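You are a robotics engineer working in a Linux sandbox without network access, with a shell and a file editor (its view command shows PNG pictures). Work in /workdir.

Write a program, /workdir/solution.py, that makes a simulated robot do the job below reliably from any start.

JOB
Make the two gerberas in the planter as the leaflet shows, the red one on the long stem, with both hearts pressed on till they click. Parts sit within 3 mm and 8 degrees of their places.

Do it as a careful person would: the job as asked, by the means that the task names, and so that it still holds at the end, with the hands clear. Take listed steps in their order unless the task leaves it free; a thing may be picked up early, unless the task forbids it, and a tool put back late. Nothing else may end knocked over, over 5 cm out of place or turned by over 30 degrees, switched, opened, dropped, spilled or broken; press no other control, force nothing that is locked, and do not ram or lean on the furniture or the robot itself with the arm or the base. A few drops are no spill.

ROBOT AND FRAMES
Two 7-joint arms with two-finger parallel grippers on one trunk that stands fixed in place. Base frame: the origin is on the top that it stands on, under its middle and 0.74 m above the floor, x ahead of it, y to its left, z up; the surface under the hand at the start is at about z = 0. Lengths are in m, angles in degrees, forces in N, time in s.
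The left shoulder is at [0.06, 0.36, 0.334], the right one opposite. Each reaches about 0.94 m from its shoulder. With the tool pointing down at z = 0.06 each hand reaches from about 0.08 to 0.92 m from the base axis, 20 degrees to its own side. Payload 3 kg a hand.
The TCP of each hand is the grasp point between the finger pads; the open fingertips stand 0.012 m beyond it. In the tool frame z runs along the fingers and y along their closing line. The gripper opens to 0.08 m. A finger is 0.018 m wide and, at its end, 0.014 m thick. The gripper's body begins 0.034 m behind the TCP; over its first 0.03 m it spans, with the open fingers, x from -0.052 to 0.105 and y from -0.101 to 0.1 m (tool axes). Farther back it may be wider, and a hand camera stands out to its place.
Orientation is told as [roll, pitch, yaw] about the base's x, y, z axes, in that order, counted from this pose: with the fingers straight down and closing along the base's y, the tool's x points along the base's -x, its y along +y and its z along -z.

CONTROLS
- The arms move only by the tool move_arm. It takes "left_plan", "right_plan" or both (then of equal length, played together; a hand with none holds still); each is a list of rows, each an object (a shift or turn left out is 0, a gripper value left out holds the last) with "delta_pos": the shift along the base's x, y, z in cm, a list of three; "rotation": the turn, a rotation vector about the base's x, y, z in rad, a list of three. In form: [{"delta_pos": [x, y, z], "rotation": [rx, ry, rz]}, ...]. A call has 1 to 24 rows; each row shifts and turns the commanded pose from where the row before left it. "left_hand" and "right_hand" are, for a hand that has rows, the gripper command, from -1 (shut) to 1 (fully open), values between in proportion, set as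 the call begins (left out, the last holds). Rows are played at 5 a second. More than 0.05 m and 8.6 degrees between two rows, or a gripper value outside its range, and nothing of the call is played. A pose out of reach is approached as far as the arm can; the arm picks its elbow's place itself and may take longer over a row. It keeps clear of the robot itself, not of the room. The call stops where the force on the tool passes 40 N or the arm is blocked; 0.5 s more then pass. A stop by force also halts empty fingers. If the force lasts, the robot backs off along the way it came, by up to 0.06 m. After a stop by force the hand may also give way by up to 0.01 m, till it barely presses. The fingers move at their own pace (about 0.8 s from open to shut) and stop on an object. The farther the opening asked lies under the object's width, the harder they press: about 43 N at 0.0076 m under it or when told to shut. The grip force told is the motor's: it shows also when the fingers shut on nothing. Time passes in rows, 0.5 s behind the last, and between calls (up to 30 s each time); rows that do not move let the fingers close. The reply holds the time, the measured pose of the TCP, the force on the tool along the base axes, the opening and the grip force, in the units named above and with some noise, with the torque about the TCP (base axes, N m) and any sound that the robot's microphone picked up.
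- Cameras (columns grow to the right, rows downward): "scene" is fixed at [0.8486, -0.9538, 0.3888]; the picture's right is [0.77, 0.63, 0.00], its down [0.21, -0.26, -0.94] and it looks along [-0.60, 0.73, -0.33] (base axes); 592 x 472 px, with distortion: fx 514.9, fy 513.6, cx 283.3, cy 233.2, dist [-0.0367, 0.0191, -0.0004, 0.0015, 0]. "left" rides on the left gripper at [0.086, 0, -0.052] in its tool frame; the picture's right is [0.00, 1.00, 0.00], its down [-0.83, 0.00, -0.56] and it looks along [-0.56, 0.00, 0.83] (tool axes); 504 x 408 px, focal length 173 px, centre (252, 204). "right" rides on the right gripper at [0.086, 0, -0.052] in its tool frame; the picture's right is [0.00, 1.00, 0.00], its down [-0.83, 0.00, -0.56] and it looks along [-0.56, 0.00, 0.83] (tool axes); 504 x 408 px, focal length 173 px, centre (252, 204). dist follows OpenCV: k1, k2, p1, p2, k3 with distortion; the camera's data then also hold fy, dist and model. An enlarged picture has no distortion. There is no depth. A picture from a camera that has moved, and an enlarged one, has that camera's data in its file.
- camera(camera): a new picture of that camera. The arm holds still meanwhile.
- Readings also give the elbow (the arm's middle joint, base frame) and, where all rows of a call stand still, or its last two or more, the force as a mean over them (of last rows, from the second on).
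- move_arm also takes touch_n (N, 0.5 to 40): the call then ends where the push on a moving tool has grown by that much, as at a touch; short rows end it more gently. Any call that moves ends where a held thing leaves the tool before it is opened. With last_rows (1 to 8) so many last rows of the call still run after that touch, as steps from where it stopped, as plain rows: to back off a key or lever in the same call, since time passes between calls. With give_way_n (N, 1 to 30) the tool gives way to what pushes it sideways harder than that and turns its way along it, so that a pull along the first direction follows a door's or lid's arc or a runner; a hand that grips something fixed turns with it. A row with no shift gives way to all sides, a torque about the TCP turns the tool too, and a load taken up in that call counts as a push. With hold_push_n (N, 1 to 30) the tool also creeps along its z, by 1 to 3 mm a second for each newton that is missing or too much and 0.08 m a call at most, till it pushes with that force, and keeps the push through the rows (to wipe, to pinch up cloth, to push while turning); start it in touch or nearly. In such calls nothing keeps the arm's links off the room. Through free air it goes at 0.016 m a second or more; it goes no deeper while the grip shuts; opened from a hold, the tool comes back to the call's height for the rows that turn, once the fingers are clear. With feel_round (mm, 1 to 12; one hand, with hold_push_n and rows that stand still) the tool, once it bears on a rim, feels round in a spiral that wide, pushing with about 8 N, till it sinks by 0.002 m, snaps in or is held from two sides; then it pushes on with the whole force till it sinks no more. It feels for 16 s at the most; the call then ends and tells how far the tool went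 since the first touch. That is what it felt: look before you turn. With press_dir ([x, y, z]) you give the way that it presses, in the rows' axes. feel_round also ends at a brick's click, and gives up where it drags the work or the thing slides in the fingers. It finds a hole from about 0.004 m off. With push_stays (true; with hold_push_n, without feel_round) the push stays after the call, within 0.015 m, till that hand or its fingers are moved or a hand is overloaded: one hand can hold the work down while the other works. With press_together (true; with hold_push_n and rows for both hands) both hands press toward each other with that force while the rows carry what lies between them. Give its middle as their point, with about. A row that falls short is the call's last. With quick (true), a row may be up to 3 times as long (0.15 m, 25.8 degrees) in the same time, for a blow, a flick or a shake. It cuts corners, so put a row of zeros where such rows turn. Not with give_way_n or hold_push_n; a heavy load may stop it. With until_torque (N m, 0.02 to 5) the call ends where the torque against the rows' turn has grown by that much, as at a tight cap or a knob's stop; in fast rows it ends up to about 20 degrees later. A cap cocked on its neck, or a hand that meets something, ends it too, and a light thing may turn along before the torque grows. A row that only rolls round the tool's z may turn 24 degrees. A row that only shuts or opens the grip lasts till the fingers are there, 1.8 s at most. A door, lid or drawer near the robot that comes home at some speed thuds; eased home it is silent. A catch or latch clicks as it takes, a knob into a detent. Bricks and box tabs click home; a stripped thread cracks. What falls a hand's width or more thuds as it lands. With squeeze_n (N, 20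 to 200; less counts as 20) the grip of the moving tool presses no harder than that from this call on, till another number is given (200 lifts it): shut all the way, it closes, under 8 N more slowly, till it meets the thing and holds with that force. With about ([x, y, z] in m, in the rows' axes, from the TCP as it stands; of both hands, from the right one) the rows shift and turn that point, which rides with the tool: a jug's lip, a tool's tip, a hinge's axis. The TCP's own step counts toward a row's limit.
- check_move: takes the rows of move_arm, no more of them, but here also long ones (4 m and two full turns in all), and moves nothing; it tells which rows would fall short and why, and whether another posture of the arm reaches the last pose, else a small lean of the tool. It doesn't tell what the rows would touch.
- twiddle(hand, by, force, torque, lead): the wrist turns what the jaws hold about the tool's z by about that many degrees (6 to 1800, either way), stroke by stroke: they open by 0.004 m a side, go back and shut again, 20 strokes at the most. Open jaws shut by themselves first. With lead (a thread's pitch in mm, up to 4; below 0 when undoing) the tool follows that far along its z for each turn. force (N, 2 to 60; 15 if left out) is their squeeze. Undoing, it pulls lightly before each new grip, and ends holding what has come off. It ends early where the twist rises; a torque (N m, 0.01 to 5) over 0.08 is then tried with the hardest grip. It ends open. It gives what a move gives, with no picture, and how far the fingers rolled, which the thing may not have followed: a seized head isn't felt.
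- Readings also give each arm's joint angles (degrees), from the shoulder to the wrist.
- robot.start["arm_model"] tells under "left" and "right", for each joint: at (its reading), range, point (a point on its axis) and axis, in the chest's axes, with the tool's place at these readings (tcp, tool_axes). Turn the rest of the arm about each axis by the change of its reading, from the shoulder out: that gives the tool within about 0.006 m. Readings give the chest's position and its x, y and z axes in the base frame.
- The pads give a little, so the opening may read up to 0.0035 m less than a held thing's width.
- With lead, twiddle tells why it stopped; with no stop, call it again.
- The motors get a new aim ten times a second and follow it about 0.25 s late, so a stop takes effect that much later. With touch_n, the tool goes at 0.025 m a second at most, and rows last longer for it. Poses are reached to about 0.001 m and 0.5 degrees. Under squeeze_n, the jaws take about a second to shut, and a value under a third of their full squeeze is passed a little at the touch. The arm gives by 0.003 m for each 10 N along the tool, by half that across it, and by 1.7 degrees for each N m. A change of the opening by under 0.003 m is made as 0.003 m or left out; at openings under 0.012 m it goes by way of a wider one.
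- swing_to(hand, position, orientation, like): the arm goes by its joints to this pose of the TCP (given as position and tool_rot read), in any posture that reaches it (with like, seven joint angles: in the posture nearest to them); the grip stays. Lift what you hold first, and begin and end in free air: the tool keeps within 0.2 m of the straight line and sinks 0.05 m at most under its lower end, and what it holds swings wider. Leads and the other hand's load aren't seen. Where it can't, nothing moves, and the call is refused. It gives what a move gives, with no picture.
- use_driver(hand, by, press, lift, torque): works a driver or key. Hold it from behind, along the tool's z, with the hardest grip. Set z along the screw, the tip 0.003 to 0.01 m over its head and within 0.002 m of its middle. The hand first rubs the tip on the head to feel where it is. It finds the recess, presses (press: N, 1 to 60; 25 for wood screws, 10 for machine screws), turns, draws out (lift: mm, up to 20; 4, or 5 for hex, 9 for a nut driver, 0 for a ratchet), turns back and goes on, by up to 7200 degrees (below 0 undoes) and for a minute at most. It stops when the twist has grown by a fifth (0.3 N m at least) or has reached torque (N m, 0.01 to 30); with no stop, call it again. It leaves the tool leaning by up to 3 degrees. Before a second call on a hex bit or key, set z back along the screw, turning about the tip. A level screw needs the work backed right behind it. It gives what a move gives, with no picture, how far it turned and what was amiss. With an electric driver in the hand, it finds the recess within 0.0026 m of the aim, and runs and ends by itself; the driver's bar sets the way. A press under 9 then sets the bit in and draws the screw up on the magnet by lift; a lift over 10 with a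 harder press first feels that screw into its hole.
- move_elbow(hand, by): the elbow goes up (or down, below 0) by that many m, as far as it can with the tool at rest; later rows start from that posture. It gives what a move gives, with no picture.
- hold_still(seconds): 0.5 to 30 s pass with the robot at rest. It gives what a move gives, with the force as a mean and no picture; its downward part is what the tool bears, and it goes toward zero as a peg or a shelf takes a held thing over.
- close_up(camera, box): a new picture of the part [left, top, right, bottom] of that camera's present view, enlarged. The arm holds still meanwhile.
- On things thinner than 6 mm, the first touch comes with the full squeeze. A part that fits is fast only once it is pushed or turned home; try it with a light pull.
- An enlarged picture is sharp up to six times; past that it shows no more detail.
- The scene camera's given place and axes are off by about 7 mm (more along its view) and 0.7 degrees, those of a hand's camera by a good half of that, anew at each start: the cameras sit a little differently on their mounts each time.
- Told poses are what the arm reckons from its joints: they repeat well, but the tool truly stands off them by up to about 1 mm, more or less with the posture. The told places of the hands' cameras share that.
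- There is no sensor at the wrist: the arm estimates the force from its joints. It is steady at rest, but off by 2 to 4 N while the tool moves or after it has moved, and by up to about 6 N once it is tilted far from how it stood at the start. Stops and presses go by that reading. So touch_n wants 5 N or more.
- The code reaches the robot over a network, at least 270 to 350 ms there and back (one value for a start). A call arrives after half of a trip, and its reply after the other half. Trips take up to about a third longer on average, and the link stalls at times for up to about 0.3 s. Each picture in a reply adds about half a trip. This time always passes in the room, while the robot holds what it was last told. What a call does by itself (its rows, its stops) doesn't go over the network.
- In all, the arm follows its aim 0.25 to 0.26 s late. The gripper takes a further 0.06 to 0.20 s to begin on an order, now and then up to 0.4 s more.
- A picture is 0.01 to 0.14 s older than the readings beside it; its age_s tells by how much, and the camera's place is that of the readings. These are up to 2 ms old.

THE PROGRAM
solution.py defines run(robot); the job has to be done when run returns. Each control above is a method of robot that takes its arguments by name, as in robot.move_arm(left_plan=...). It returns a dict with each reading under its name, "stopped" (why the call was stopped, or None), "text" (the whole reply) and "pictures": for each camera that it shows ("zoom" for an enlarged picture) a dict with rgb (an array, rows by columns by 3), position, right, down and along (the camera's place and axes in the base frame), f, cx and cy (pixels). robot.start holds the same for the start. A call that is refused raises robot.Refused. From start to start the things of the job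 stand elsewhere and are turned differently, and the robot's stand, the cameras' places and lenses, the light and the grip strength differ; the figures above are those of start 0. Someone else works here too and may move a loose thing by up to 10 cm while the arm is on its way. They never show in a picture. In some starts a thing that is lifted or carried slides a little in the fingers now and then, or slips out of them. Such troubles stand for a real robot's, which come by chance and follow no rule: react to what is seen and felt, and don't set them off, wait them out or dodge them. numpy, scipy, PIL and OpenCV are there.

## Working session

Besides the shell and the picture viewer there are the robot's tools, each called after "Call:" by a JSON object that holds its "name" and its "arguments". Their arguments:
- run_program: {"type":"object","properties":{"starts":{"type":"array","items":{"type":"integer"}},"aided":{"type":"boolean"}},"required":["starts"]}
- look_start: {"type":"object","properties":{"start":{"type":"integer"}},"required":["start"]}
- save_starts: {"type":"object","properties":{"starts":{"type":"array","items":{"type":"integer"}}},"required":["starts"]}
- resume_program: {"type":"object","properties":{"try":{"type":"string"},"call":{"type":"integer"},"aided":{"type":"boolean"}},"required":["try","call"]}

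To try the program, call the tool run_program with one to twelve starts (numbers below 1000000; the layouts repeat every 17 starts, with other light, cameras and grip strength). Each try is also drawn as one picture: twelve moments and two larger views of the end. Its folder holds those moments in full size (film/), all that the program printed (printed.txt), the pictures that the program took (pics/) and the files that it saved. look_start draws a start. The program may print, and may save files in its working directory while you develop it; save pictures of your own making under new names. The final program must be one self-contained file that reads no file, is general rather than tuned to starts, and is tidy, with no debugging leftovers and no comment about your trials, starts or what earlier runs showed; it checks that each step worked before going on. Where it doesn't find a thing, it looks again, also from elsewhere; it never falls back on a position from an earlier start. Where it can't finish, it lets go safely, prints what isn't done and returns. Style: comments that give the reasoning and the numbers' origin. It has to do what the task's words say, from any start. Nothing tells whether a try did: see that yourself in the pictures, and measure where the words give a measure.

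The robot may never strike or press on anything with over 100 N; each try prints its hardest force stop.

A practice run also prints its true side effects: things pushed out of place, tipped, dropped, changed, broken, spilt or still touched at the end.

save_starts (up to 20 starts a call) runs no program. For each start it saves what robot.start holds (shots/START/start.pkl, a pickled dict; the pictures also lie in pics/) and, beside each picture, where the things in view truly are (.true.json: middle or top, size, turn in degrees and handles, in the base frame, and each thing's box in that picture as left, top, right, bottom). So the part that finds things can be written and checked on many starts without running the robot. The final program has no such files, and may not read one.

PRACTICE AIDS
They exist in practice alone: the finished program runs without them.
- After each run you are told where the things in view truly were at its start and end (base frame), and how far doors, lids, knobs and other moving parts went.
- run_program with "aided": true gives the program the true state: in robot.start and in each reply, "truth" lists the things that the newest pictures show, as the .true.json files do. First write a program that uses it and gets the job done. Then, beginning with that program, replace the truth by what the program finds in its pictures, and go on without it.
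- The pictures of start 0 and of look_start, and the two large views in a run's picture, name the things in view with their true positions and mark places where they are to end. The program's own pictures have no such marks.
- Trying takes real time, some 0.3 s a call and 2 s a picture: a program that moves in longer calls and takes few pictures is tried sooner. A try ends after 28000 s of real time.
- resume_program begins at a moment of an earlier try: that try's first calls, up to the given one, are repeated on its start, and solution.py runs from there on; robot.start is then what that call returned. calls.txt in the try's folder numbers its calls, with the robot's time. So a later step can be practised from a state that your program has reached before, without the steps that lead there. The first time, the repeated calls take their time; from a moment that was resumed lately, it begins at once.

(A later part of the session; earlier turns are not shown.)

Call:
{"name": "run_program", "arguments": {"starts": [159,193,210,227]}}

```text
start 159: the program ran to its end; ended at 767 s after 469 calls; force stops 0; side effects: none; picture: runs/041_start159/film.png
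truly, at the start (base frame, m): stick planter middle [0.178, 0.099, 0.026], turned -9.0 degrees; long green stem middle [0.379, 0.311, 0.083], turned 17.0 degrees; green sepal ring middle [0.431, 0.079, 0.006], turned 108.0 degrees; large red petal ring middle [0.344, 0.482, 0.006], turned 13.0 degrees; small red petal ring middle [0.353, -0.175, 0.006], turned -68.0 degrees; short green stem middle [0.408, 0.215, 0.066], turned 17.0 degrees; green sepal ring middle [0.245, -0.044, 0.006], turned -161.0 degrees; large yellow petal ring middle [0.405, -0.017, 0.006], turned -175.0 degrees; small yellow petal ring middle [0.272, 0.214, 0.006], turned 127.0 degrees; brown flower heart middle [0.119, 0.228, 0.007], turned -49.0 degrees; brown flower heart middle [0.199, -0.25, 0.007], turned 85.0 degrees; leaflet middle [0.664, 0.119, 0.133], turned -91.0 degrees; stem block middle [0.393, 0.263, 0.015], turned -73.0 degrees; pen pot middle [0.69, -0.398, 0.049], turned -76.0 degrees
truly, at the end (base frame, m): stick planter middle [0.178, 0.099, 0.026], turned -9.0 degrees; long green stem middle [0.121, 0.108, 0.103], turned 52.0 degrees; green sepal ring middle [0.121, 0.108, 0.151], turned 129.0 degrees; large red petal ring middle [0.121, 0.108, 0.162], turned -93.0 degrees; small red petal ring middle [0.121, 0.108, 0.173], turned -51.0 degrees; green sepal ring middle [0.235, 0.09, 0.116], turned -147.0 degrees; large yellow petal ring middle [0.235, 0.09, 0.127], turned -127.0 degrees; small yellow petal ring middle [0.236, 0.09, 0.138], turned 136.0 degrees; brown flower heart middle [0.235, 0.09, 0.151], turned -62.0 degrees; brown flower heart middle [0.121, 0.108, 0.186], turned 39.0 degrees
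the fingers missed the sepal ring
Both gerberas are made.

start 193: the program ran to its end; ended at 688 s after 421 calls; force stops 0; side effects: none; picture: runs/041_start193/film.png
truly, at the start (base frame, m): stick planter middle [0.178, 0.099, 0.026], turned -9.0 degrees; long green stem middle [0.379, 0.311, 0.083], turned 17.0 degrees; green sepal ring middle [0.431, 0.079, 0.006], turned 108.0 degrees; large red petal ring middle [0.344, 0.482, 0.006], turned 13.0 degrees; small red petal ring middle [0.353, -0.175, 0.006], turned -68.0 degrees; short green stem middle [0.408, 0.215, 0.066], turned 17.0 degrees; green sepal ring middle [0.245, -0.044, 0.006], turned -161.0 degrees; large yellow petal ring middle [0.405, -0.017, 0.006], turned -175.0 degrees; small yellow petal ring middle [0.272, 0.214, 0.006], turned 127.0 degrees; brown flower heart middle [0.119, 0.228, 0.007], turned -49.0 degrees; brown flower heart middle [0.199, -0.25, 0.007], turned 85.0 degrees; leaflet middle [0.664, 0.119, 0.133], turned -91.0 degrees; stem block middle [0.393, 0.263, 0.015], turned -73.0 degrees; pen pot middle [0.69, -0.398, 0.049], turned -76.0 degrees
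truly, at the end (base frame, m): stick planter middle [0.178, 0.099, 0.026], turned -9.0 degrees; long green stem middle [0.121, 0.108, 0.103], turned 28.0 degrees; green sepal ring middle [0.121, 0.108, 0.151], turned 148.0 degrees; large red petal ring middle [0.121, 0.108, 0.162], turned -86.0 degrees; small red petal ring middle [0.121, 0.109, 0.173], turned -37.0 degrees; green sepal ring middle [0.235, 0.09, 0.116], turned -146.0 degrees; large yellow petal ring middle [0.236, 0.09, 0.127], turned -134.0 degrees; small yellow petal ring middle [0.235, 0.09, 0.138], turned 137.0 degrees; brown flower heart middle [0.235, 0.09, 0.151], turned -73.0 degrees; brown flower heart middle [0.121, 0.108, 0.186], turned 19.0 degrees
Both gerberas are made.

start 210: the program ran to its end; ended at 660 s after 427 calls; force stops 0; side effects: none; picture: runs/041_start210/film.png
truly, at the start (base frame, m): stick planter middle [0.178, 0.099, 0.026], turned -9.0 degrees; long green stem middle [0.379, 0.311, 0.083], turned 17.0 degrees; green sepal ring middle [0.431, 0.079, 0.006], turned 108.0 degrees; large red petal ring middle [0.344, 0.482, 0.006], turned 13.0 degrees; small red petal ring middle [0.353, -0.175, 0.006], turned -68.0 degrees; short green stem middle [0.408, 0.215, 0.066], turned 17.0 degrees; green sepal ring middle [0.245, -0.044, 0.006], turned -161.0 degrees; large yellow petal ring middle [0.405, -0.017, 0.006], turned -175.0 degrees; small yellow petal ring middle [0.272, 0.214, 0.006], turned 127.0 degrees; brown flower heart middle [0.119, 0.228, 0.007], turned -49.0 degrees; brown flower heart middle [0.199, -0.25, 0.007], turned 85.0 degrees; leaflet middle [0.664, 0.119, 0.133], turned -91.0 degrees; stem block middle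 [0.393, 0.263, 0.015], turned -73.0 degrees; pen pot middle [0.69, -0.398, 0.049], turned -76.0 degrees
truly, at the end (base frame, m): stick planter middle [0.178, 0.099, 0.026], turned -9.0 degrees; long green stem middle [0.121, 0.108, 0.103], turned 62.0 degrees; green sepal ring middle [0.121, 0.108, 0.151], turned 154.0 degrees; large red petal ring middle [0.121, 0.108, 0.162], turned -87.0 degrees; small red petal ring middle [0.121, 0.108, 0.173], turned 93.0 degrees; green sepal ring middle [0.235, 0.09, 0.116], turned -141.0 degrees; large yellow petal ring middle [0.235, 0.09, 0.127], turned -145.0 degrees; small yellow petal ring middle [0.236, 0.09, 0.138], turned 137.0 degrees; brown flower heart middle [0.235, 0.09, 0.151], turned -86.0 degrees; brown flower heart middle [0.121, 0.108, 0.186], turned 15.0 degrees
Both gerberas are made.

start 227: the program ran to its end; ended at 684 s after 418 calls; force stops 0; side effects: none; picture: runs/041_start227/film.png
truly, at the start (base frame, m): stick planter middle [0.178, 0.099, 0.026], turned -9.0 degrees; long green stem middle [0.379, 0.311, 0.083], turned 17.0 degrees; green sepal ring middle [0.431, 0.079, 0.006], turned 108.0 degrees; large red petal ring middle [0.344, 0.482, 0.006], turned 13.0 degrees; small red petal ring middle [0.353, -0.175, 0.006], turned -68.0 degrees; short green stem middle [0.408, 0.215, 0.066], turned 17.0 degrees; large yellow petal ring middle [0.405, -0.017, 0.006], turned -175.0 degrees; small yellow petal ring middle [0.272, 0.214, 0.006], turned 127.0 degrees; brown flower heart middle [0.119, 0.228, 0.007], turned -49.0 degrees; brown flower heart middle [0.199, -0.25, 0.007], turned 85.0 degrees; stem block middle [0.393, 0.263, 0.015], turned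 -73.0 degrees; leaflet middle [0.664, 0.119, 0.133], turned -91.0 degrees; pen pot middle [0.69, -0.398, 0.049], turned -76.0 degrees
truly, at the end (base frame, m): stick planter middle [0.178, 0.099, 0.026], turned -9.0 degrees; long green stem middle [0.121, 0.108, 0.103], turned 27.0 degrees; green sepal ring middle [0.121, 0.108, 0.151], turned 154.0 degrees; large red petal ring middle [0.121, 0.108, 0.162], turned -92.0 degrees; small red petal ring middle [0.121, 0.108, 0.173], turned -37.0 degrees; short green stem middle [0.236, 0.09, 0.086], turned -24.0 degrees; green sepal ring middle [0.235, 0.09, 0.116], turned -145.0 degrees; large yellow petal ring middle [0.235, 0.09, 0.127], turned -140.0 degrees; small yellow petal ring middle [0.236, 0.09, 0.138], turned 137.0 degrees; brown flower heart middle [0.236, 0.09, 0.151], turned -52.0 degrees; brown flower heart middle [0.121, 0.108, 0.186], turned 20.0 degrees
Both gerberas are made.
```

```bash
cd /workdir && for s in 159 193 210 227; do echo == $s; awk '/^PICK heart/{c++} c==1' runs/041_start$s/log.txt | grep -v "swing_to" | sed -n '1,/lay_down/p' | cut -c1-190 | head -24; done; grep -B16 -A6 "fingers missed" runs/041_start159/log.txt | cut -c1-170; grep "SEARCH\|READ" runs/041_start159/log.txt | cut -c1-200
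```

```text
== 159
PICK heart [0.12  0.226 0.014] right worth 0.000 pitch 0.00 False tilt 0
62 236s move_arm right grip<pick<pick t=125.3 [0.476,-0.0191,0.1618] [0.0,0.0,55.0] F[0.3,-1.5,-1.4] w=0.0799 q=[28,13,12,130,-4,38,-13]  
66 246s check_move right can_go<approach<pick  
67 248s close_up right look_at<measure<pick #33  
   sight 1.00 [-1.2  2.6  0. ] measure
68 252s move_arm right go<pick<pick t=137.1 [0.1062,0.2081,0.048] [0.0,0.4,134.6] F[0.4,-2.8,0.4] w=0.0799 q=[83,32,2,122,-3,27,-47]  
69 255s move_arm right go<pick<pick t=139.2 [0.1069,0.2091,0.0181] [0.0,0.4,134.6] F[-0.9,-3.0,-1.5] w=0.0799 q=[83,36,2,120,-4,24,-46]  
70 256s move_arm right go<settle<pick t=140.4 [0.1055,0.2089,0.0184] [0.0,0.4,134.6] F[-0.9,-3.6,-1.2] w=0.0799 q=[83,36,2,120,-4,24,-46]  
71 259s move_arm right go<settle<pick t=141.5 [0.1065,0.2084,0.018] [0.0,0.4,134.6] F[0.0,-3.1,-2.4] w=0.0799 q=[83,36,2,120,-4,24,-46]  
72 260s close_up right look_at<sighted<close_on #34  
   sight 0.94 [ 0. -0.  0.] sighted
73 263s move_arm right grip<close_on<pick t=143.7 [0.1065,0.2084,0.0179] [0.0,0.4,134.6] F[0.0,-3.0,-2.3] w=0.0265 q=[83,36,2,120,-4,24,-46]  
74 265s close_up right look_at<sighted<close_on #35  
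   sight 0.87 [-1.   0.7  0. ] sighted
75 269s move_arm right go<pick<pick t=146.0 [0.1058,0.2082,0.118] [-0.1,0.2,134.6] F[1.8,-2.1,-1.0] w=0.0265 q=[83,22,3,123,-2,35,-48]  
80 292s check_move right can_go<approach<lay_down  
== 193
PICK heart [0.119 0.226 0.014] right worth 0.000 pitch 0.00 False tilt 0
63 240s move_arm right grip<pick<pick t=129.9 [0.4818,-0.0186,0.1608] [0.0,0.0,54.9] F[0.8,1.0,0.3] w=0.0801 q=[30,14,8,129,-3,38,-14]  
67 247s check_move right can_go<approach<pick  
68 249s close_up right look_at<measure<pick #33  
   sight 1.02 [-0.5  2.3  0. ] measure
69 253s move_arm right go<pick<pick t=140.2 [0.1066,0.2083,0.0477] [0.3,0.1,134.7] F[2.0,-1.6,0.2] w=0.0801 q=[86,32,-1,122,1,27,-50]  
70 257s move_arm right go<pick<pick t=142.2 [0.1055,0.2085,0.0182] [0.3,0.1,134.7] F[0.7,0.9,0.8] w=0.0801 q=[86,36,0,120,1,24,-50]  
71 258s close_up right look_at<sighted<close_on #34  
   sight 1.00 [0.1 0.3 0. ] sighted
72 261s move_arm right grip<close_on<pick t=144.5 [0.1053,0.2086,0.0185] [0.3,0.1,134.7] F[0.5,0.8,1.1] w=0.0269 q=[86,36,0,120,1,24,-50]  
73 263s close_up right look_at<sighted<close_on #35  
   sight 0.93 [-0.4 -0.2  0. ] sighted
74 266s move_arm right go<pick<pick t=146.8 [0.1055,0.2079,0.1179] [0.3,0.1,134.7] F[1.4,0.2,0.0] w=0.0269 q=[86,22,-1,123,1,35,-50]  
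80 287s check_move right can_go<approach<lay_down  
== 210
PICK heart [0.119 0.229 0.014] right worth 0.001 pitch 0.00 False tilt 0
62 241s move_arm right grip<pick<pick t=123.2 [0.4772,-0.0218,0.1608] [0.0,0.0,55.2] F[1.3,1.2,-0.2] w=0.08 q=[27,13,12,130,-4,37,-13]  
65 248s check_move right can_go<approach<pick  
66 249s close_up right look_at<measure<pick #33  
   sight 1.01 [ 0.  -0.7  0. ] measure
67 253s move_arm right go<pick<pick t=131.4 [0.1062,0.2088,0.0488] [0.0,0.0,135.0] F[-0.1,-0.2,-1.4] w=0.08 q=[86,31,-1,122,1,27,-50]  
68 257s move_arm right go<pick<pick t=133.5 [0.1061,0.2081,0.0172] [0.0,0.0,135.0] F[0.4,0.6,0.2] w=0.08 q=[86,36,0,120,0,24,-50]  
69 258s move_arm right go<settle<pick t=134.4 [0.1063,0.2092,0.0184] [0.0,0.0,135.0] F[1.2,0.1,-0.3] w=0.08 q=[86,36,0,120,0,24,-50]  
70 261s move_arm right go<settle<pick t=136.2 [0.1064,0.2083,0.0183] [0.0,0.0,135.0] F[1.4,0.1,0.0] w=0.08 q=[86,36,0,120,0,24,-50]  
71 262s close_up right look_at<sighted<close_on #34  
   sight 0.85 [-0.4  1.  -0. ] sighted
72 266s move_arm right grip<close_on<pick t=139.0 [0.1068,0.2081,0.0184] [0.1,0.0,135.0] F[1.1,0.2,0.2] w=0.0266 q=[87,36,-2,120,2,24,-51]  
73 268s close_up right look_at<sighted<close_on #35  
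   sight 0.80 [-0.9  1.  -0. ] sighted
74 272s move_arm right go<pick<pick t=141.1 [0.1062,0.2079,0.1181] [0.1,0.0,135.0] F[1.6,0.7,-1.2] w=0.0266 q=[86,22,-1,123,1,35,-50]  
79 291s check_move right can_go<approach<lay_down  
== 227
PICK heart [0.117 0.228 0.014] right worth 0.001 pitch 0.00 False tilt 0
62 238s move_arm right grip<pick<pick t=129.9 [0.4831,-0.0241,0.1607] [-0.1,0.1,55.1] F[-0.5,0.0,1.0] w=0.08 q=[27,14,11,129,-5,38,-13]  
65 245s check_move right can_go<approach<pick  
66 246s close_up right look_at<measure<pick #33  
   sight 1.04 [ 1.8 -0.3  0. ] measure
67 250s move_arm right go<pick<pick t=138.8 [0.1059,0.2074,0.048] [0.0,0.1,135.2] F[-0.3,0.2,0.8] w=0.08 q=[86,31,-1,122,0,27,-50]  
68 253s move_arm right go<pick<pick t=140.9 [0.1064,0.2081,0.0176] [0.0,0.2,135.2] F[0.8,-1.1,0.9] w=0.08 q=[86,36,0,120,0,24,-50]  
69 255s close_up right look_at<sighted<close_on #34  
   sight 1.07 [ 1.   0.1 -0. ] sighted
70 257s move_arm right grip<close_on<pick t=143.0 [0.1067,0.2081,0.0179] [0.3,-0.1,135.3] F[0.3,-1.0,1.1] w=0.0262 q=[85,36,0,120,1,24,-50]  
71 259s close_up right look_at<sighted<close_on #35  
   sight 0.97 [-0.3  0.8  0. ] sighted
72 263s move_arm right go<pick<pick t=145.2 [0.1055,0.2073,0.1176] [0.2,-0.2,135.2] F[-0.7,0.2,-0.2] w=0.0262 q=[86,22,-1,123,1,34,-51]  
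78 286s check_move right can_go<approach<lay_down  
   sight 0.70 [-0.6  0.2  0. ] measure
198 644s check_move right can_go<measure<pick  
199 649s move_arm right go<measure<pick t=343.9 [0.4416,0.1384,0.0574] [0.0,0.2,80.1] F[-0.6,-3.8,-0.8] w=0.034 q=[53,37,0,109,0,34,-27]  
200 650s close_up right look_at<measure<pick #71  
   sight 0.72 [-0.8  0.5  0. ] measure
201 655s move_arm right go<pick<pick t=347.8 [0.4319,0.0792,0.0472] [-0.3,-0.3,80.1] F[0.6,-1.9,-0.5] w=0.034 q=[50,32,0,121,0,27,-30]  
202 658s move_arm right go<pick<pick t=349.9 [0.4312,0.0782,0.0157] [-0.2,-0.3,80.1] F[0.9,-3.1,-0.1] w=0.034 q=[49,36,0,120,-1,24,-30]  
203 659s move_arm right go<settle<pick t=351.1 [0.4304,0.0787,0.0157] [-0.2,-0.3,80.1] F[1.3,-3.3,-0.3] w=0.034 q=[50,36,0,120,-1,24,-30]  
204 661s move_arm right go<settle<pick t=352.2 [0.4312,0.0779,0.0167] [-0.2,-0.3,80.1] F[2.2,-3.8,-0.9] w=0.034 q=[49,36,0,120,-1,24,-30]  
205 662s move_arm right go<settle<pick t=353.3 [0.4308,0.0794,0.0167] [-0.2,-0.3,80.1] F[1.6,-3.2,-0.5] w=0.034 q=[50,36,0,120,-1,24,-30]  
206 663s move_arm right go<settle<pick t=354.4 [0.4316,0.0788,0.0166] [-0.2,-0.3,80.1] F[1.5,-2.6,-0.5] w=0.034 q=[49,36,0,120,-1,24,-30]  
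207 665s close_up right look_at<sighted<close_on #72  
   sight 0.14 [-6.3  0.4  0. ] sighted
208 667s move_arm right grip<close_on<pick t=356.4 [0.4316,0.0788,0.0165] [-0.2,-0.3,80.1] F[1.6,-2.6,-0.4] w=0.0 q=[49,36,0,120,-1,24,-30]  
209 669s move_arm right grip<pick<pick t=358.0 [0.4316,0.0788,0.0165] [-0.2,-0.2,80.1] F[1.6,-2.6,-0.4] w=0.033 q=[49,36,0,120,-1,24,-30]  
210 671s move_arm right go<pick<pick t=359.9 [0.431,0.0784,0.1159] [-0.2,-0.3,80.1] F[1.4,-2.6,0.8] w=0.033 q=[50,23,0,122,0,34,-30]  
>>> the fingers missed the sepal ring
211 672s swing_to left swing<follow<take_stock t=361.0 [0.333,0.1305,0.7669] [-0.1,0.1,-40.0] F[0.9,0.2,1.0] w=0.0799 q=[40,-8,0,57,0,131,0] dq=0.5  
212 676s swing_to right swing<follow<take_stock t=363.7 [0.5307,-0.1406,0.45] [0.1,0.0,55.4] F[1.0,-1.3,-0.9] w=0.033 q=[26,-8,-1,110,0,78,-30] dq=0.8  
213 678s swing_to right swing<follow<take_stock t=365.6 [0.4606,-0.1039,0.6274] [0.0,0.0,47.6] F[-0.3,-2.6,-2.1] w=0.033 q=[28,-8,4,84,1,104,-16] dq=4.9  
214 681s swing_to right swing<follow<take_stock t=367.5 [0.3324,-0.1299,0.7666] [0.0,-0.3,40.2] F[0.5,-2.2,0.4] w=0.033 q=[36,-9,3,58,1,131,-1] dq=4.1  
215 683s camera left look<look_closely<take_stock #73  
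216 685s close_up left look_closely<take_stock<fit #74  
READ True [('short ste', 0.407, 0.211), ('long stem', 0.378, 0.307), ('sepal rin', 0.246, -0.047), ('sepal rin', 0.43, 0.076), ('large yel', 0.404, -0.018), ('large red', 0.343, 0.476), ('small yel', 
READ True [('short ste', 0.409, 0.216), ('long stem', 0.379, 0.312), ('sepal rin', 0.246, -0.044), ('sepal rin', 0.432, 0.078), ('large yel', 0.406, -0.017), ('large red', 0.346, 0.481), ('small yel',
READ True [('sepal rin', 0.452, 0.148), ('large yel', 0.406, -0.017), ('large red', 0.346, 0.481), ('small yel', 0.274, 0.213), ('small red', 0.354, -0.176), ('heart', 0.201, -0.251), ('heart', 0.242,
>>> SEARCH sepal ring [0.452 0.148 0.006] score 1.70 [0.451 0.149 0.006] tilt 0 pics 91
```

```bash
cd /workdir; ls; wc -l src/*.py solution.py; ls runs | tail -5
```

```text
ap1.py
ap2.py
ap3.py
ap4.py
build.py
data.py
dd.py
dev_aided.py
dev_drop.py
dev_guard.py
dev_head.py
dev_inject.py
dev_inject2.py
dev_log.py
dev_probe.py
dev_run.py
dev_slide.py
dev_slip.py
dev_t5.py
dev_truth.py
dev_turn.py
dev_x.py
dump.py
e1.py
e2.py
e3.py
e9.py
ed.py
f1.py
f2.py
f3.py
f4.py
g0.png
g1.png
g1.py
g2.png
g2.py
guardS.pkl
h1.py
k1.py
k2.py
k3.py
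k4.py
k5.py
k6.py
k7.py
k8.py
k9.py
lay.py
lg.py
lib.py
m1.png
m10.pkl
m2.png
mm.py
mock.py
mont.py
o1.txt
o2.txt
p1.py
p2.py
p3.py
p4.py
p5.py
p6.py
p7.py
pics
plot.py
pole.py
q1.py
q2.py
q3.py
q4.py
q5.py
q6.py
q7.py
q8.py
q9.py
r1.py
r2.py
r3.py
rect.py
runs
s1.py
s2.py
s3.py
s4.py
shots
solution.py
src
src_bak1
src_bak2
src_bak3
src_bak4
src_bak5
src_bak6
src_bak7
start0
sv.py
t1.py
t2.py
t3.py
t4.py
t5.py
top.py
trk.py
truth.py
u1.py
u2.py
v1.py
w1.py
w2.py
w3.py
w4.py
w5.py
w6.py
w7.py
w8.py
w9.py
x1.py
x2.py
x3.py
y1.pkl
y1.py
y2.py
y3.py
y4.py
y5.py
y6.py
z1.pkl
z1.py
z2.py
z3.py
   270 src/a_kin.py
   338 src/b_plan.py
   163 src/c_fit.py
   255 src/d_hand.py
   208 src/e_find.py
   148 src/e_find_z.py
   913 src/f_job.py
  2394 solution.py
  4689 total
039_start193
041_start159
041_start193
041_start210
041_start227
```

Call:
{"name": "run_program", "arguments": {"starts": [160,161,162,163,164,165,166,167,168,169,170,171]}}

```text
start 160: the program ran to its end; ended at 663 s after 429 calls; force stops 0; side effects: none; picture: runs/042_start160/film.png
truly, at the start (base frame, m): stick planter middle [0.264, -0.294, 0.026], turned -112.0 degrees; long green stem middle [0.337, -0.077, 0.083], turned 38.0 degrees; green sepal ring middle [0.306, 0.066, 0.006], turned 151.0 degrees; large red petal ring middle [0.24, -0.014, 0.006], turned 130.0 degrees; small red petal ring middle [0.397, -0.421, 0.006], turned 133.0 degrees; short green stem middle [0.398, -0.156, 0.066], turned 38.0 degrees; green sepal ring middle [0.442, -0.045, 0.006], turned 179.0 degrees; large yellow petal ring middle [0.537, -0.53, 0.006], turned -95.0 degrees; small yellow petal ring middle [0.136, -0.108, 0.006], turned 18.0 degrees; brown flower heart middle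 [0.116, 0.115, 0.007], turned 91.0 degrees; brown flower heart middle [0.462, -0.261, 0.007], turned 121.0 degrees; leaflet middle [0.556, 0.079, 0.133], turned -48.0 degrees; stem block middle [0.368, -0.116, 0.015], turned -52.0 degrees
truly, at the end (base frame, m): stick planter middle [0.264, -0.294, 0.026], turned -112.0 degrees; long green stem middle [0.284, -0.239, 0.103], turned 27.0 degrees; green sepal ring middle [0.242, -0.348, 0.116], turned -65.0 degrees; large red petal ring middle [0.284, -0.238, 0.162], turned 115.0 degrees; small red petal ring middle [0.284, -0.238, 0.173], turned 173.0 degrees; short green stem middle [0.242, -0.348, 0.086], turned -157.0 degrees; green sepal ring middle [0.284, -0.238, 0.151], turned 163.0 degrees; large yellow petal ring middle [0.242, -0.349, 0.127], turned -110.0 degrees; small yellow petal ring middle [0.242, -0.349, 0.138], turned 58.0 degrees; brown flower heart middle [0.284, -0.237, 0.186], turned 96.0 degrees; brown flower heart middle [0.242, -0.348, 0.151], turned 151.0 degrees
Both gerberas are made.

start 161: the program ran to its end; ended at 648 s after 421 calls; force stops 0; side effects: none; picture: runs/042_start161/film.png
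truly, at the start (base frame, m): stick planter middle [0.317, -0.227, 0.026], turned 45.0 degrees; long green stem middle [0.4, -0.045, 0.083], turned 50.0 degrees; green sepal ring middle [0.139, -0.195, 0.006], turned -92.0 degrees; large red petal ring middle [0.296, 0.036, 0.006], turned -151.0 degrees; small red petal ring middle [0.458, -0.387, 0.006], turned -110.0 degrees; short green stem middle [0.477, -0.109, 0.066], turned 50.0 degrees; green sepal ring middle [0.601, -0.375, 0.006], turned -179.0 degrees; large yellow petal ring middle [0.516, -0.24, 0.006], turned -161.0 degrees; small yellow petal ring middle [0.231, -0.127, 0.006], turned -33.0 degrees; brown flower heart middle [0.095, 0.066, 0.007], turned -94.0 degrees; brown flower heart middle [0.411, -0.557, 0.007], turned 90.0 degrees; leaflet middle [0.577, 0.069, 0.133], turned -47.0 degrees; stem block middle [0.439, -0.077, 0.015], turned -40.0 degrees
truly, at the end (base frame, m): stick planter middle [0.317, -0.227, 0.026], turned 45.0 degrees; long green stem middle [0.358, -0.186, 0.103], turned 41.0 degrees; green sepal ring middle [0.276, -0.267, 0.116], turned -85.0 degrees; large red petal ring middle [0.358, -0.186, 0.162], turned -154.0 degrees; small red petal ring middle [0.359, -0.186, 0.173], turned -76.0 degrees; short green stem middle [0.276, -0.267, 0.086], turned 36.0 degrees; green sepal ring middle [0.358, -0.186, 0.151], turned -148.0 degrees; large yellow petal ring middle [0.276, -0.267, 0.127], turned -162.0 degrees; small yellow petal ring middle [0.276, -0.267, 0.138], turned -83.0 degrees; brown flower heart middle [0.359, -0.186, 0.186], turned -59.0 degrees; brown flower heart middle [0.276, -0.267, 0.151], turned 136.0 degrees
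the heart is not where it was
Both gerberas are made.

start 162: the program ran to its end; ended at 741 s after 462 calls; force stops 0; side effects: none; picture: runs/042_start162/film.png
truly, at the start (base frame, m): stick planter middle [0.251, -0.226, 0.026], turned -147.0 degrees; long green stem middle [0.341, -0.059, 0.083], turned 44.0 degrees; green sepal ring middle [0.1, -0.148, 0.006], turned -98.0 degrees; large red petal ring middle [0.168, -0.008, 0.006], turned -157.0 degrees; small red petal ring middle [0.557, -0.326, 0.006], turned 162.0 degrees; short green stem middle [0.411, -0.13, 0.066], turned 44.0 degrees; green sepal ring middle [0.421, -0.338, 0.006], turned -118.0 degrees; large yellow petal ring middle [0.338, -0.453, 0.006], turned 177.0 degrees; small yellow petal ring middle [0.166, 0.197, 0.006], turned -171.0 degrees; brown flower heart middle [0.258, 0.054, 0.007], turned -92.0 degrees; brown flower heart middle [0.325, -0.293, 0.007], turned 93.0 degrees; leaflet middle [0.511, 0.052, 0.133], turned -38.0 degrees; stem block middle [0.376, -0.094, 0.015], turned -46.0 degrees
truly, at the end (base frame, m): stick planter middle [0.251, -0.226, 0.026], turned -147.0 degrees; long green stem middle [0.3, -0.195, 0.103], turned 36.0 degrees; green sepal ring middle [0.203, -0.257, 0.116], turned 177.0 degrees; large red petal ring middle [0.3, -0.195, 0.162], turned -151.0 degrees; small red petal ring middle [0.3, -0.195, 0.173], turned -169.0 degrees; short green stem middle [0.203, -0.257, 0.086], turned 20.0 degrees; green sepal ring middle [0.3, -0.195, 0.151], turned -123.0 degrees; large yellow petal ring middle [0.203, -0.257, 0.127], turned -39.0 degrees; small yellow petal ring middle [0.203, -0.257, 0.138], turned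 -132.0 degrees; brown flower heart middle [0.203, -0.257, 0.151], turned 144.0 degrees; brown flower heart middle [0.3, -0.195, 0.186], turned 143.0 degrees
Both gerberas are made.

start 163: the program ran to its end; ended at 719 s after 471 calls; force stops 0; side effects: none; picture: runs/042_start163/film.png
truly, at the start (base frame, m): stick planter middle [0.326, -0.204, 0.026], turned -47.0 degrees; long green stem middle [0.365, -0.058, 0.083], turned 58.0 degrees; green sepal ring middle [0.131, 0.061, 0.006], turned -116.0 degrees; large red petal ring middle [0.3, 0.072, 0.006], turned 66.0 degrees; small red petal ring middle [0.255, -0.277, 0.006], turned 146.0 degrees; short green stem middle [0.45, -0.111, 0.066], turned 58.0 degrees; green sepal ring middle [0.495, -0.502, 0.006], turned 28.0 degrees; large yellow petal ring middle [0.534, -0.184, 0.006], turned -36.0 degrees; small yellow petal ring middle [0.187, 0.168, 0.006], turned 171.0 degrees; brown flower heart middle [0.153, -0.067, 0.007], turned -14.0 degrees; brown flower heart middle [0.645, -0.406, 0.007], turned -35.0 degrees; leaflet middle [0.627, 0.021, 0.133], turned -43.0 degrees; stem block middle [0.408, -0.084, 0.015], turned -32.0 degrees
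truly, at the end (base frame, m): stick planter middle [0.326, -0.204, 0.026], turned -47.0 degrees; long green stem middle [0.286, -0.162, 0.103], turned 43.0 degrees; green sepal ring middle [0.286, -0.162, 0.151], turned -110.0 degrees; large red petal ring middle [0.286, -0.162, 0.162], turned 45.0 degrees; small red petal ring middle [0.286, -0.162, 0.173], turned -164.0 degrees; short green stem middle [0.366, -0.247, 0.086], turned 60.0 degrees; green sepal ring middle [0.366, -0.247, 0.116], turned 48.0 degrees; large yellow petal ring middle [0.366, -0.247, 0.127], turned -37.0 degrees; small yellow petal ring middle [0.366, -0.247, 0.138], turned 175.0 degrees; brown flower heart middle [0.366, -0.247, 0.151], turned -29.0 degrees; brown flower heart middle [0.286, -0.162, 0.186], turned 41.0 degrees
the sepal ring is not where it was
Both gerberas are made.

start 164: the program ran to its end; ended at 591 s after 384 calls; force stops 0; side effects: none; picture: runs/042_start164/film.png
truly, at the start (base frame, m): stick planter middle [0.248, -0.26, 0.026], turned 121.0 degrees; long green stem middle [0.34, -0.107, 0.083], turned 56.0 degrees; green sepal ring middle [0.13, -0.074, 0.006], turned -73.0 degrees; large red petal ring middle [0.19, 0.042, 0.006], turned 139.0 degrees; small red petal ring middle [0.54, -0.18, 0.006], turned 129.0 degrees; short green stem middle [0.423, -0.163, 0.066], turned 56.0 degrees; green sepal ring middle [0.564, -0.347, 0.006], turned -102.0 degrees; large yellow petal ring middle [0.589, -0.496, 0.006], turned 49.0 degrees; small yellow petal ring middle [0.056, 0.12, 0.006], turned 38.0 degrees; brown flower heart middle [0.345, 0.064, 0.007], turned 22.0 degrees; brown flower heart middle [0.5, -0.42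, 0.007], turned 4.0 degrees; leaflet middle [0.602, 0.017, 0.133], turned -48.0 degrees; stem block middle [0.381, -0.135, 0.015], turned -34.0 degrees
truly, at the end (base frame, m): stick planter middle [0.248, -0.26, 0.026], turned 121.0 degrees; long green stem middle [0.218, -0.212, 0.103], turned 62.0 degrees; green sepal ring middle [0.277, -0.31, 0.116], turned 172.0 degrees; large red petal ring middle [0.218, -0.214, 0.162], turned 165.0 degrees; small red petal ring middle [0.218, -0.214, 0.173], turned 102.0 degrees; short green stem middle [0.277, -0.31, 0.086], turned -15.0 degrees; green sepal ring middle [0.218, -0.213, 0.151], turned -95.0 degrees; large yellow petal ring middle [0.277, -0.31, 0.127], turned 59.0 degrees; small yellow petal ring middle [0.277, -0.31, 0.138], turned 13.0 degrees; brown flower heart middle [0.277, -0.31, 0.151], turned -19.0 degrees; brown flower heart middle [0.218, -0.214, 0.186], turned 59.0 degrees
Both gerberas are made.

start 165: the program ran to its end; ended at 787 s after 491 calls; force stops 0; side effects: none; picture: runs/042_start165/film.png
truly, at the start (base frame, m): stick planter middle [0.257, 0.232, 0.026], turned -7.0 degrees; long green stem middle [0.476, 0.077, 0.083], turned -61.0 degrees; green sepal ring middle [0.66, 0.385, 0.006], turned -51.0 degrees; large red petal ring middle [0.432, 0.302, 0.006], turned -59.0 degrees; small red petal ring middle [0.068, -0.095, 0.006], turned -115.0 degrees; short green stem middle [0.388, 0.028, 0.066], turned -61.0 degrees; green sepal ring middle [0.084, 0.144, 0.006], turned -155.0 degrees; large yellow petal ring middle [0.273, -0.023, 0.006], turned -122.0 degrees; small yellow petal ring middle [0.571, 0.267, 0.006], turned -120.0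 degrees; brown flower heart middle [0.493, 0.187, 0.007], turned -145.0 degrees; brown flower heart middle [0.139, 0.082, 0.007], turned -12.0 degrees; leaflet middle [0.597, -0.041, 0.133], turned -133.0 degrees; stem block middle [0.432, 0.053, 0.015], turned -151.0 degrees
truly, at the end (base frame, m): stick planter middle [0.257, 0.232, 0.026], turned -7.0 degrees; long green stem middle [0.199, 0.239, 0.103], turned 145.0 degrees; green sepal ring middle [0.314, 0.225, 0.116], turned -101.0 degrees; large red petal ring middle [0.199, 0.24, 0.162], turned -44.0 degrees; small red petal ring middle [0.199, 0.24, 0.173], turned -99.0 degrees; short green stem middle [0.315, 0.225, 0.086], turned -54.0 degrees; green sepal ring middle [0.199, 0.24, 0.151], turned -103.0 degrees; large yellow petal ring middle [0.315, 0.226, 0.127], turned -81.0 degrees; small yellow petal ring middle [0.315, 0.225, 0.138], turned 34.0 degrees; brown flower heart middle [0.199, 0.24, 0.186], turned 160.0 degrees; brown flower heart middle [0.315, 0.225, 0.151], turned -63.0 degrees
the sepal ring has slipped out of the fingers
the sepal ring is not on its seat
Both gerberas are made.

start 166: the program ran to its end; ended at 751 s after 465 calls; force stops 0; side effects: none; picture: runs/042_start166/film.png
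truly, at the start (base frame, m): stick planter middle [0.316, -0.239, 0.026], turned 93.0 degrees; long green stem middle [0.382, -0.064, 0.083], turned 45.0 degrees; green sepal ring middle [0.154, 0.183, 0.006], turned -92.0 degrees; large red petal ring middle [0.214, 0.014, 0.006], turned -130.0 degrees; small red petal ring middle [0.659, -0.292, 0.006], turned -69.0 degrees; short green stem middle [0.454, -0.134, 0.066], turned 45.0 degrees; green sepal ring middle [0.556, -0.428, 0.006], turned 85.0 degrees; large yellow petal ring middle [0.562, -0.207, 0.006], turned 43.0 degrees; small yellow petal ring middle [0.106, -0.188, 0.006], turned 68.0 degrees; brown flower heart middle [0.074, -0.073, 0.007], turned 117.0 degrees; brown flower heart middle [0.423, -0.416, 0.007], turned 99.0 degrees; leaflet middle [0.61, 0.043, 0.133], turned -46.0 degrees; stem block middle [0.418, -0.099, 0.015], turned -45.0 degrees
truly, at the end (base frame, m): stick planter middle [0.316, -0.239, 0.026], turned 93.0 degrees; long green stem middle [0.313, -0.181, 0.103], turned 20.0 degrees; green sepal ring middle [0.318, -0.297, 0.116], turned -107.0 degrees; large red petal ring middle [0.314, -0.181, 0.162], turned -125.0 degrees; small red petal ring middle [0.313, -0.181, 0.173], turned -69.0 degrees; short green stem middle [0.318, -0.297, 0.086], turned 31.0 degrees; green sepal ring middle [0.313, -0.18, 0.151], turned 99.0 degrees; large yellow petal ring middle [0.318, -0.297, 0.127], turned -11.0 degrees; small yellow petal ring middle [0.319, -0.296, 0.138], turned 78.0 degrees; brown flower heart middle [0.313, -0.181, 0.186], turned 162.0 degrees; brown flower heart middle [0.318, -0.297, 0.151], turned 155.0 degrees
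the heart has slipped out of the fingers
Both gerberas are made.

start 167: the program ran to its end; ended at 682 s after 433 calls; force stops 0; side effects: none; picture: runs/042_start167/film.png
truly, at the start (base frame, m): stick planter middle [0.244, -0.203, 0.026], turned 37.0 degrees; long green stem middle [0.391, -0.02, 0.083], turned 29.0 degrees; green sepal ring middle [0.171, -0.039, 0.006], turned -104.0 degrees; large red petal ring middle [0.307, 0.05, 0.006], turned 143.0 degrees; small red petal ring middle [0.706, -0.363, 0.006], turned 23.0 degrees; short green stem middle [0.439, -0.108, 0.066], turned 29.0 degrees; green sepal ring middle [0.386, -0.402, 0.006], turned 109.0 degrees; large yellow petal ring middle [0.541, -0.319, 0.006], turned 16.0 degrees; small yellow petal ring middle [0.297, 0.208, 0.006], turned 47.0 degrees; brown flower heart middle [0.169, 0.103, 0.007], turned 119.0 degrees; brown flower heart middle [0.552, -0.443, 0.007], turned -90.0 degrees; leaflet middle [0.568, 0.06, 0.133], turned -41.0 degrees; stem block middle [0.415, -0.064, 0.015], turned -61.0 degrees
truly, at the end (base frame, m): stick planter middle [0.244, -0.203, 0.026], turned 37.0 degrees; long green stem middle [0.291, -0.168, 0.103], turned 14.0 degrees; green sepal ring middle [0.198, -0.237, 0.116], turned -133.0 degrees; large red petal ring middle [0.291, -0.168, 0.162], turned 134.0 degrees; small red petal ring middle [0.29, -0.168, 0.173], turned 62.0 degrees; short green stem middle [0.198, -0.238, 0.086], turned 130.0 degrees; green sepal ring middle [0.29, -0.168, 0.151], turned -95.0 degrees; large yellow petal ring middle [0.198, -0.237, 0.127], turned -109.0 degrees; small yellow petal ring middle [0.198, -0.238, 0.138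], turned -112.0 degrees; brown flower heart middle [0.198, -0.238, 0.151], turned 149.0 degrees; brown flower heart middle [0.29, -0.168, 0.186], turned -115.0 degrees
Both gerberas are made.

start 168: the program ran to its end; ended at 664 s after 422 calls; force stops 0; side effects: none; picture: runs/042_start168/film.png
truly, at the start (base frame, m): stick planter middle [0.237, -0.229, 0.026], turned 56.0 degrees; long green stem middle [0.382, -0.03, 0.083], turned 22.0 degrees; green sepal ring middle [0.104, -0.133, 0.006], turned -164.0 degrees; large red petal ring middle [0.228, 0.045, 0.006], turned -57.0 degrees; small red petal ring middle [0.411, -0.342, 0.006], turned -141.0 degrees; short green stem middle [0.419, -0.123, 0.066], turned 22.0 degrees; green sepal ring middle [0.408, -0.481, 0.006], turned 47.0 degrees; large yellow petal ring middle [0.564, -0.205, 0.006], turned -101.0 degrees; small yellow petal ring middle [0.093, 0.103, 0.006], turned -38.0 degrees; brown flower heart middle [0.156, -0.009, 0.007], turned -106.0 degrees; brown flower heart middle [0.536, -0.528, 0.007], turned 20.0 degrees; leaflet middle [0.598, 0.021, 0.133], turned -44.0 degrees; stem block middle [0.4, -0.077, 0.015], turned -68.0 degrees; pen pot middle [0.981, -0.288, 0.049], turned -31.0 degrees
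truly, at the end (base frame, m): stick planter middle [0.237, -0.229, 0.026], turned 56.0 degrees; long green stem middle [0.269, -0.181, 0.103], turned 3.0 degrees; green sepal ring middle [0.204, -0.277, 0.116], turned -72.0 degrees; large red petal ring middle [0.269, -0.181, 0.162], turned -72.0 degrees; small red petal ring middle [0.269, -0.181, 0.173], turned -146.0 degrees; short green stem middle [0.204, -0.277, 0.086], turned -73.0 degrees; green sepal ring middle [0.269, -0.181, 0.151], turned 108.0 degrees; large yellow petal ring middle [0.204, -0.277, 0.127], turned -57.0 degrees; small yellow petal ring middle [0.203, -0.277, 0.138], turned -173.0 degrees; brown flower heart middle [0.204, -0.277, 0.151], turned -61.0 degrees; brown flower heart middle [0.269, -0.181, 0.186], turned 80.0 degrees
the sepal ring has slipped out of the fingers
Both gerberas are made.

start 169: the program ran to its end; ended at 692 s after 441 calls; force stops 0; side effects: none; picture: runs/042_start169/film.png
truly, at the start (base frame, m): stick planter middle [0.281, 0.282, 0.026], turned 141.0 degrees; long green stem middle [0.398, 0.118, 0.083], turned -45.0 degrees; green sepal ring middle [0.166, 0.209, 0.006], turned 74.0 degrees; large red petal ring middle [0.38, 0.356, 0.006], turned 54.0 degrees; small red petal ring middle [0.201, -0.199, 0.006], turned -91.0 degrees; short green stem middle [0.327, 0.047, 0.066], turned -45.0 degrees; green sepal ring middle [0.06, 0.149, 0.006], turned -134.0 degrees; large yellow petal ring middle [0.17, 0.037, 0.006], turned 44.0 degrees; small yellow petal ring middle [0.54, 0.311, 0.006], turned 87.0 degrees; brown flower heart middle [0.447, 0.251, 0.007], turned -11.0 degrees; brown flower heart middle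 [0.09, -0.064, 0.007], turned 136.0 degrees; leaflet middle [0.59, 0.002, 0.133], turned -141.0 degrees; stem block middle [0.362, 0.083, 0.015], turned -135.0 degrees
truly, at the end (base frame, m): stick planter middle [0.281, 0.282, 0.026], turned 141.0 degrees; long green stem middle [0.236, 0.319, 0.103], turned -65.0 degrees; large red petal ring middle [0.236, 0.319, 0.162], turned -110.0 degrees; small red petal ring middle [0.236, 0.319, 0.173], turned -141.0 degrees; short green stem middle [0.326, 0.245, 0.086], turned -19.0 degrees; green sepal ring middle [0.236, 0.319, 0.151], turned -38.0 degrees; large yellow petal ring middle [0.326, 0.246, 0.127], turned 84.0 degrees; small yellow petal ring middle [0.326, 0.246, 0.138], turned -40.0 degrees; brown flower heart middle [0.326, 0.246, 0.151], turned 29.0 degrees; brown flower heart middle [0.236, 0.319, 0.186], turned 149.0 degrees
the fingers missed the small red ring
Both gerberas are made.

start 170: the program ran to its end; ended at 609 s after 414 calls; force stops 0; side effects: none; picture: runs/042_start170/film.png
truly, at the start (base frame, m): stick planter middle [0.245, -0.263, 0.026], turned 68.0 degrees; long green stem middle [0.341, -0.1, 0.083], turned 53.0 degrees; green sepal ring middle [0.082, -0.2, 0.006], turned 174.0 degrees; large red petal ring middle [0.246, -0.012, 0.006], turned 173.0 degrees; small red petal ring middle [0.345, -0.389, 0.006], turned -42.0 degrees; short green stem middle [0.421, -0.161, 0.066], turned 53.0 degrees; green sepal ring middle [0.535, -0.541, 0.006], turned 144.0 degrees; large yellow petal ring middle [0.505, -0.276, 0.006], turned 121.0 degrees; small yellow petal ring middle [0.098, 0.068, 0.006], turned 41.0 degrees; brown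 flower heart middle [0.249, 0.127, 0.007], turned 31.0 degrees; brown flower heart middle [0.577, -0.195, 0.007], turned -92.0 degrees; leaflet middle [0.616, -0.026, 0.133], turned -45.0 degrees; stem block middle [0.381, -0.131, 0.015], turned -37.0 degrees
truly, at the end (base frame, m): stick planter middle [0.245, -0.263, 0.026], turned 68.0 degrees; long green stem middle [0.267, -0.209, 0.103], turned 43.0 degrees; green sepal ring middle [0.223, -0.316, 0.116], turned 153.0 degrees; large red petal ring middle [0.267, -0.209, 0.162], turned -177.0 degrees; small red petal ring middle [0.267, -0.209, 0.173], turned -17.0 degrees; short green stem middle [0.223, -0.316, 0.086], turned -3.0 degrees; green sepal ring middle [0.267, -0.209, 0.151], turned -157.0 degrees; large yellow petal ring middle [0.223, -0.317, 0.127], turned -35.0 degrees; small yellow petal ring middle [0.223, -0.316, 0.138], turned -42.0 degrees; brown flower heart middle [0.267, -0.209, 0.186], turned 10.0 degrees; brown flower heart middle [0.223, -0.316, 0.151], turned 97.0 degrees
Both gerberas are made.

start 171: the program ran to its end; ended at 790 s after 505 calls; force stops 0; side effects: none; picture: runs/042_start171/film.png
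truly, at the start (base frame, m): stick planter middle [0.274, -0.184, 0.026], turned 42.0 degrees; long green stem middle [0.368, -0.049, 0.083], turned 45.0 degrees; green sepal ring middle [0.059, -0.176, 0.006], turned -52.0 degrees; large red petal ring middle [0.204, -0.013, 0.006], turned -97.0 degrees; small red petal ring middle [0.525, -0.165, 0.006], turned -43.0 degrees; short green stem middle [0.438, -0.12, 0.066], turned 45.0 degrees; green sepal ring middle [0.317, -0.346, 0.006], turned 84.0 degrees; large yellow petal ring middle [0.508, -0.299, 0.006], turned 127.0 degrees; small yellow petal ring middle [0.199, 0.157, 0.006], turned -64.0 degrees; brown flower heart middle [0.09, -0.057, 0.007], turned -49.0 degrees; brown flower heart middle [0.411, -0.374, 0.007], turned -77.0 degrees; leaflet middle [0.628, -0.032, 0.133], turned -41.0 degrees; stem block middle [0.403, -0.084, 0.015], turned -45.0 degrees
truly, at the end (base frame, m): stick planter middle [0.274, -0.184, 0.026], turned 42.0 degrees; long green stem middle [0.317, -0.145, 0.103], turned 34.0 degrees; green sepal ring middle [0.317, -0.145, 0.151], turned 4.0 degrees; large red petal ring middle [0.317, -0.145, 0.162], turned -98.0 degrees; small red petal ring middle [0.317, -0.145, 0.173], turned -53.0 degrees; short green stem middle [0.231, -0.223, 0.086], turned 25.0 degrees; green sepal ring middle [0.231, -0.223, 0.116], turned 40.0 degrees; large yellow petal ring middle [0.231, -0.223, 0.127], turned -43.0 degrees; small yellow petal ring middle [0.231, -0.223, 0.138], turned 32.0 degrees; brown flower heart middle [0.317, -0.145, 0.186], turned 145.0 degrees; brown flower heart middle [0.231, -0.223, 0.151], turned 117.0 degrees
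the left hand did not get there: out of reach
the left hand did not get there: out of reach
Both gerberas are made.
```

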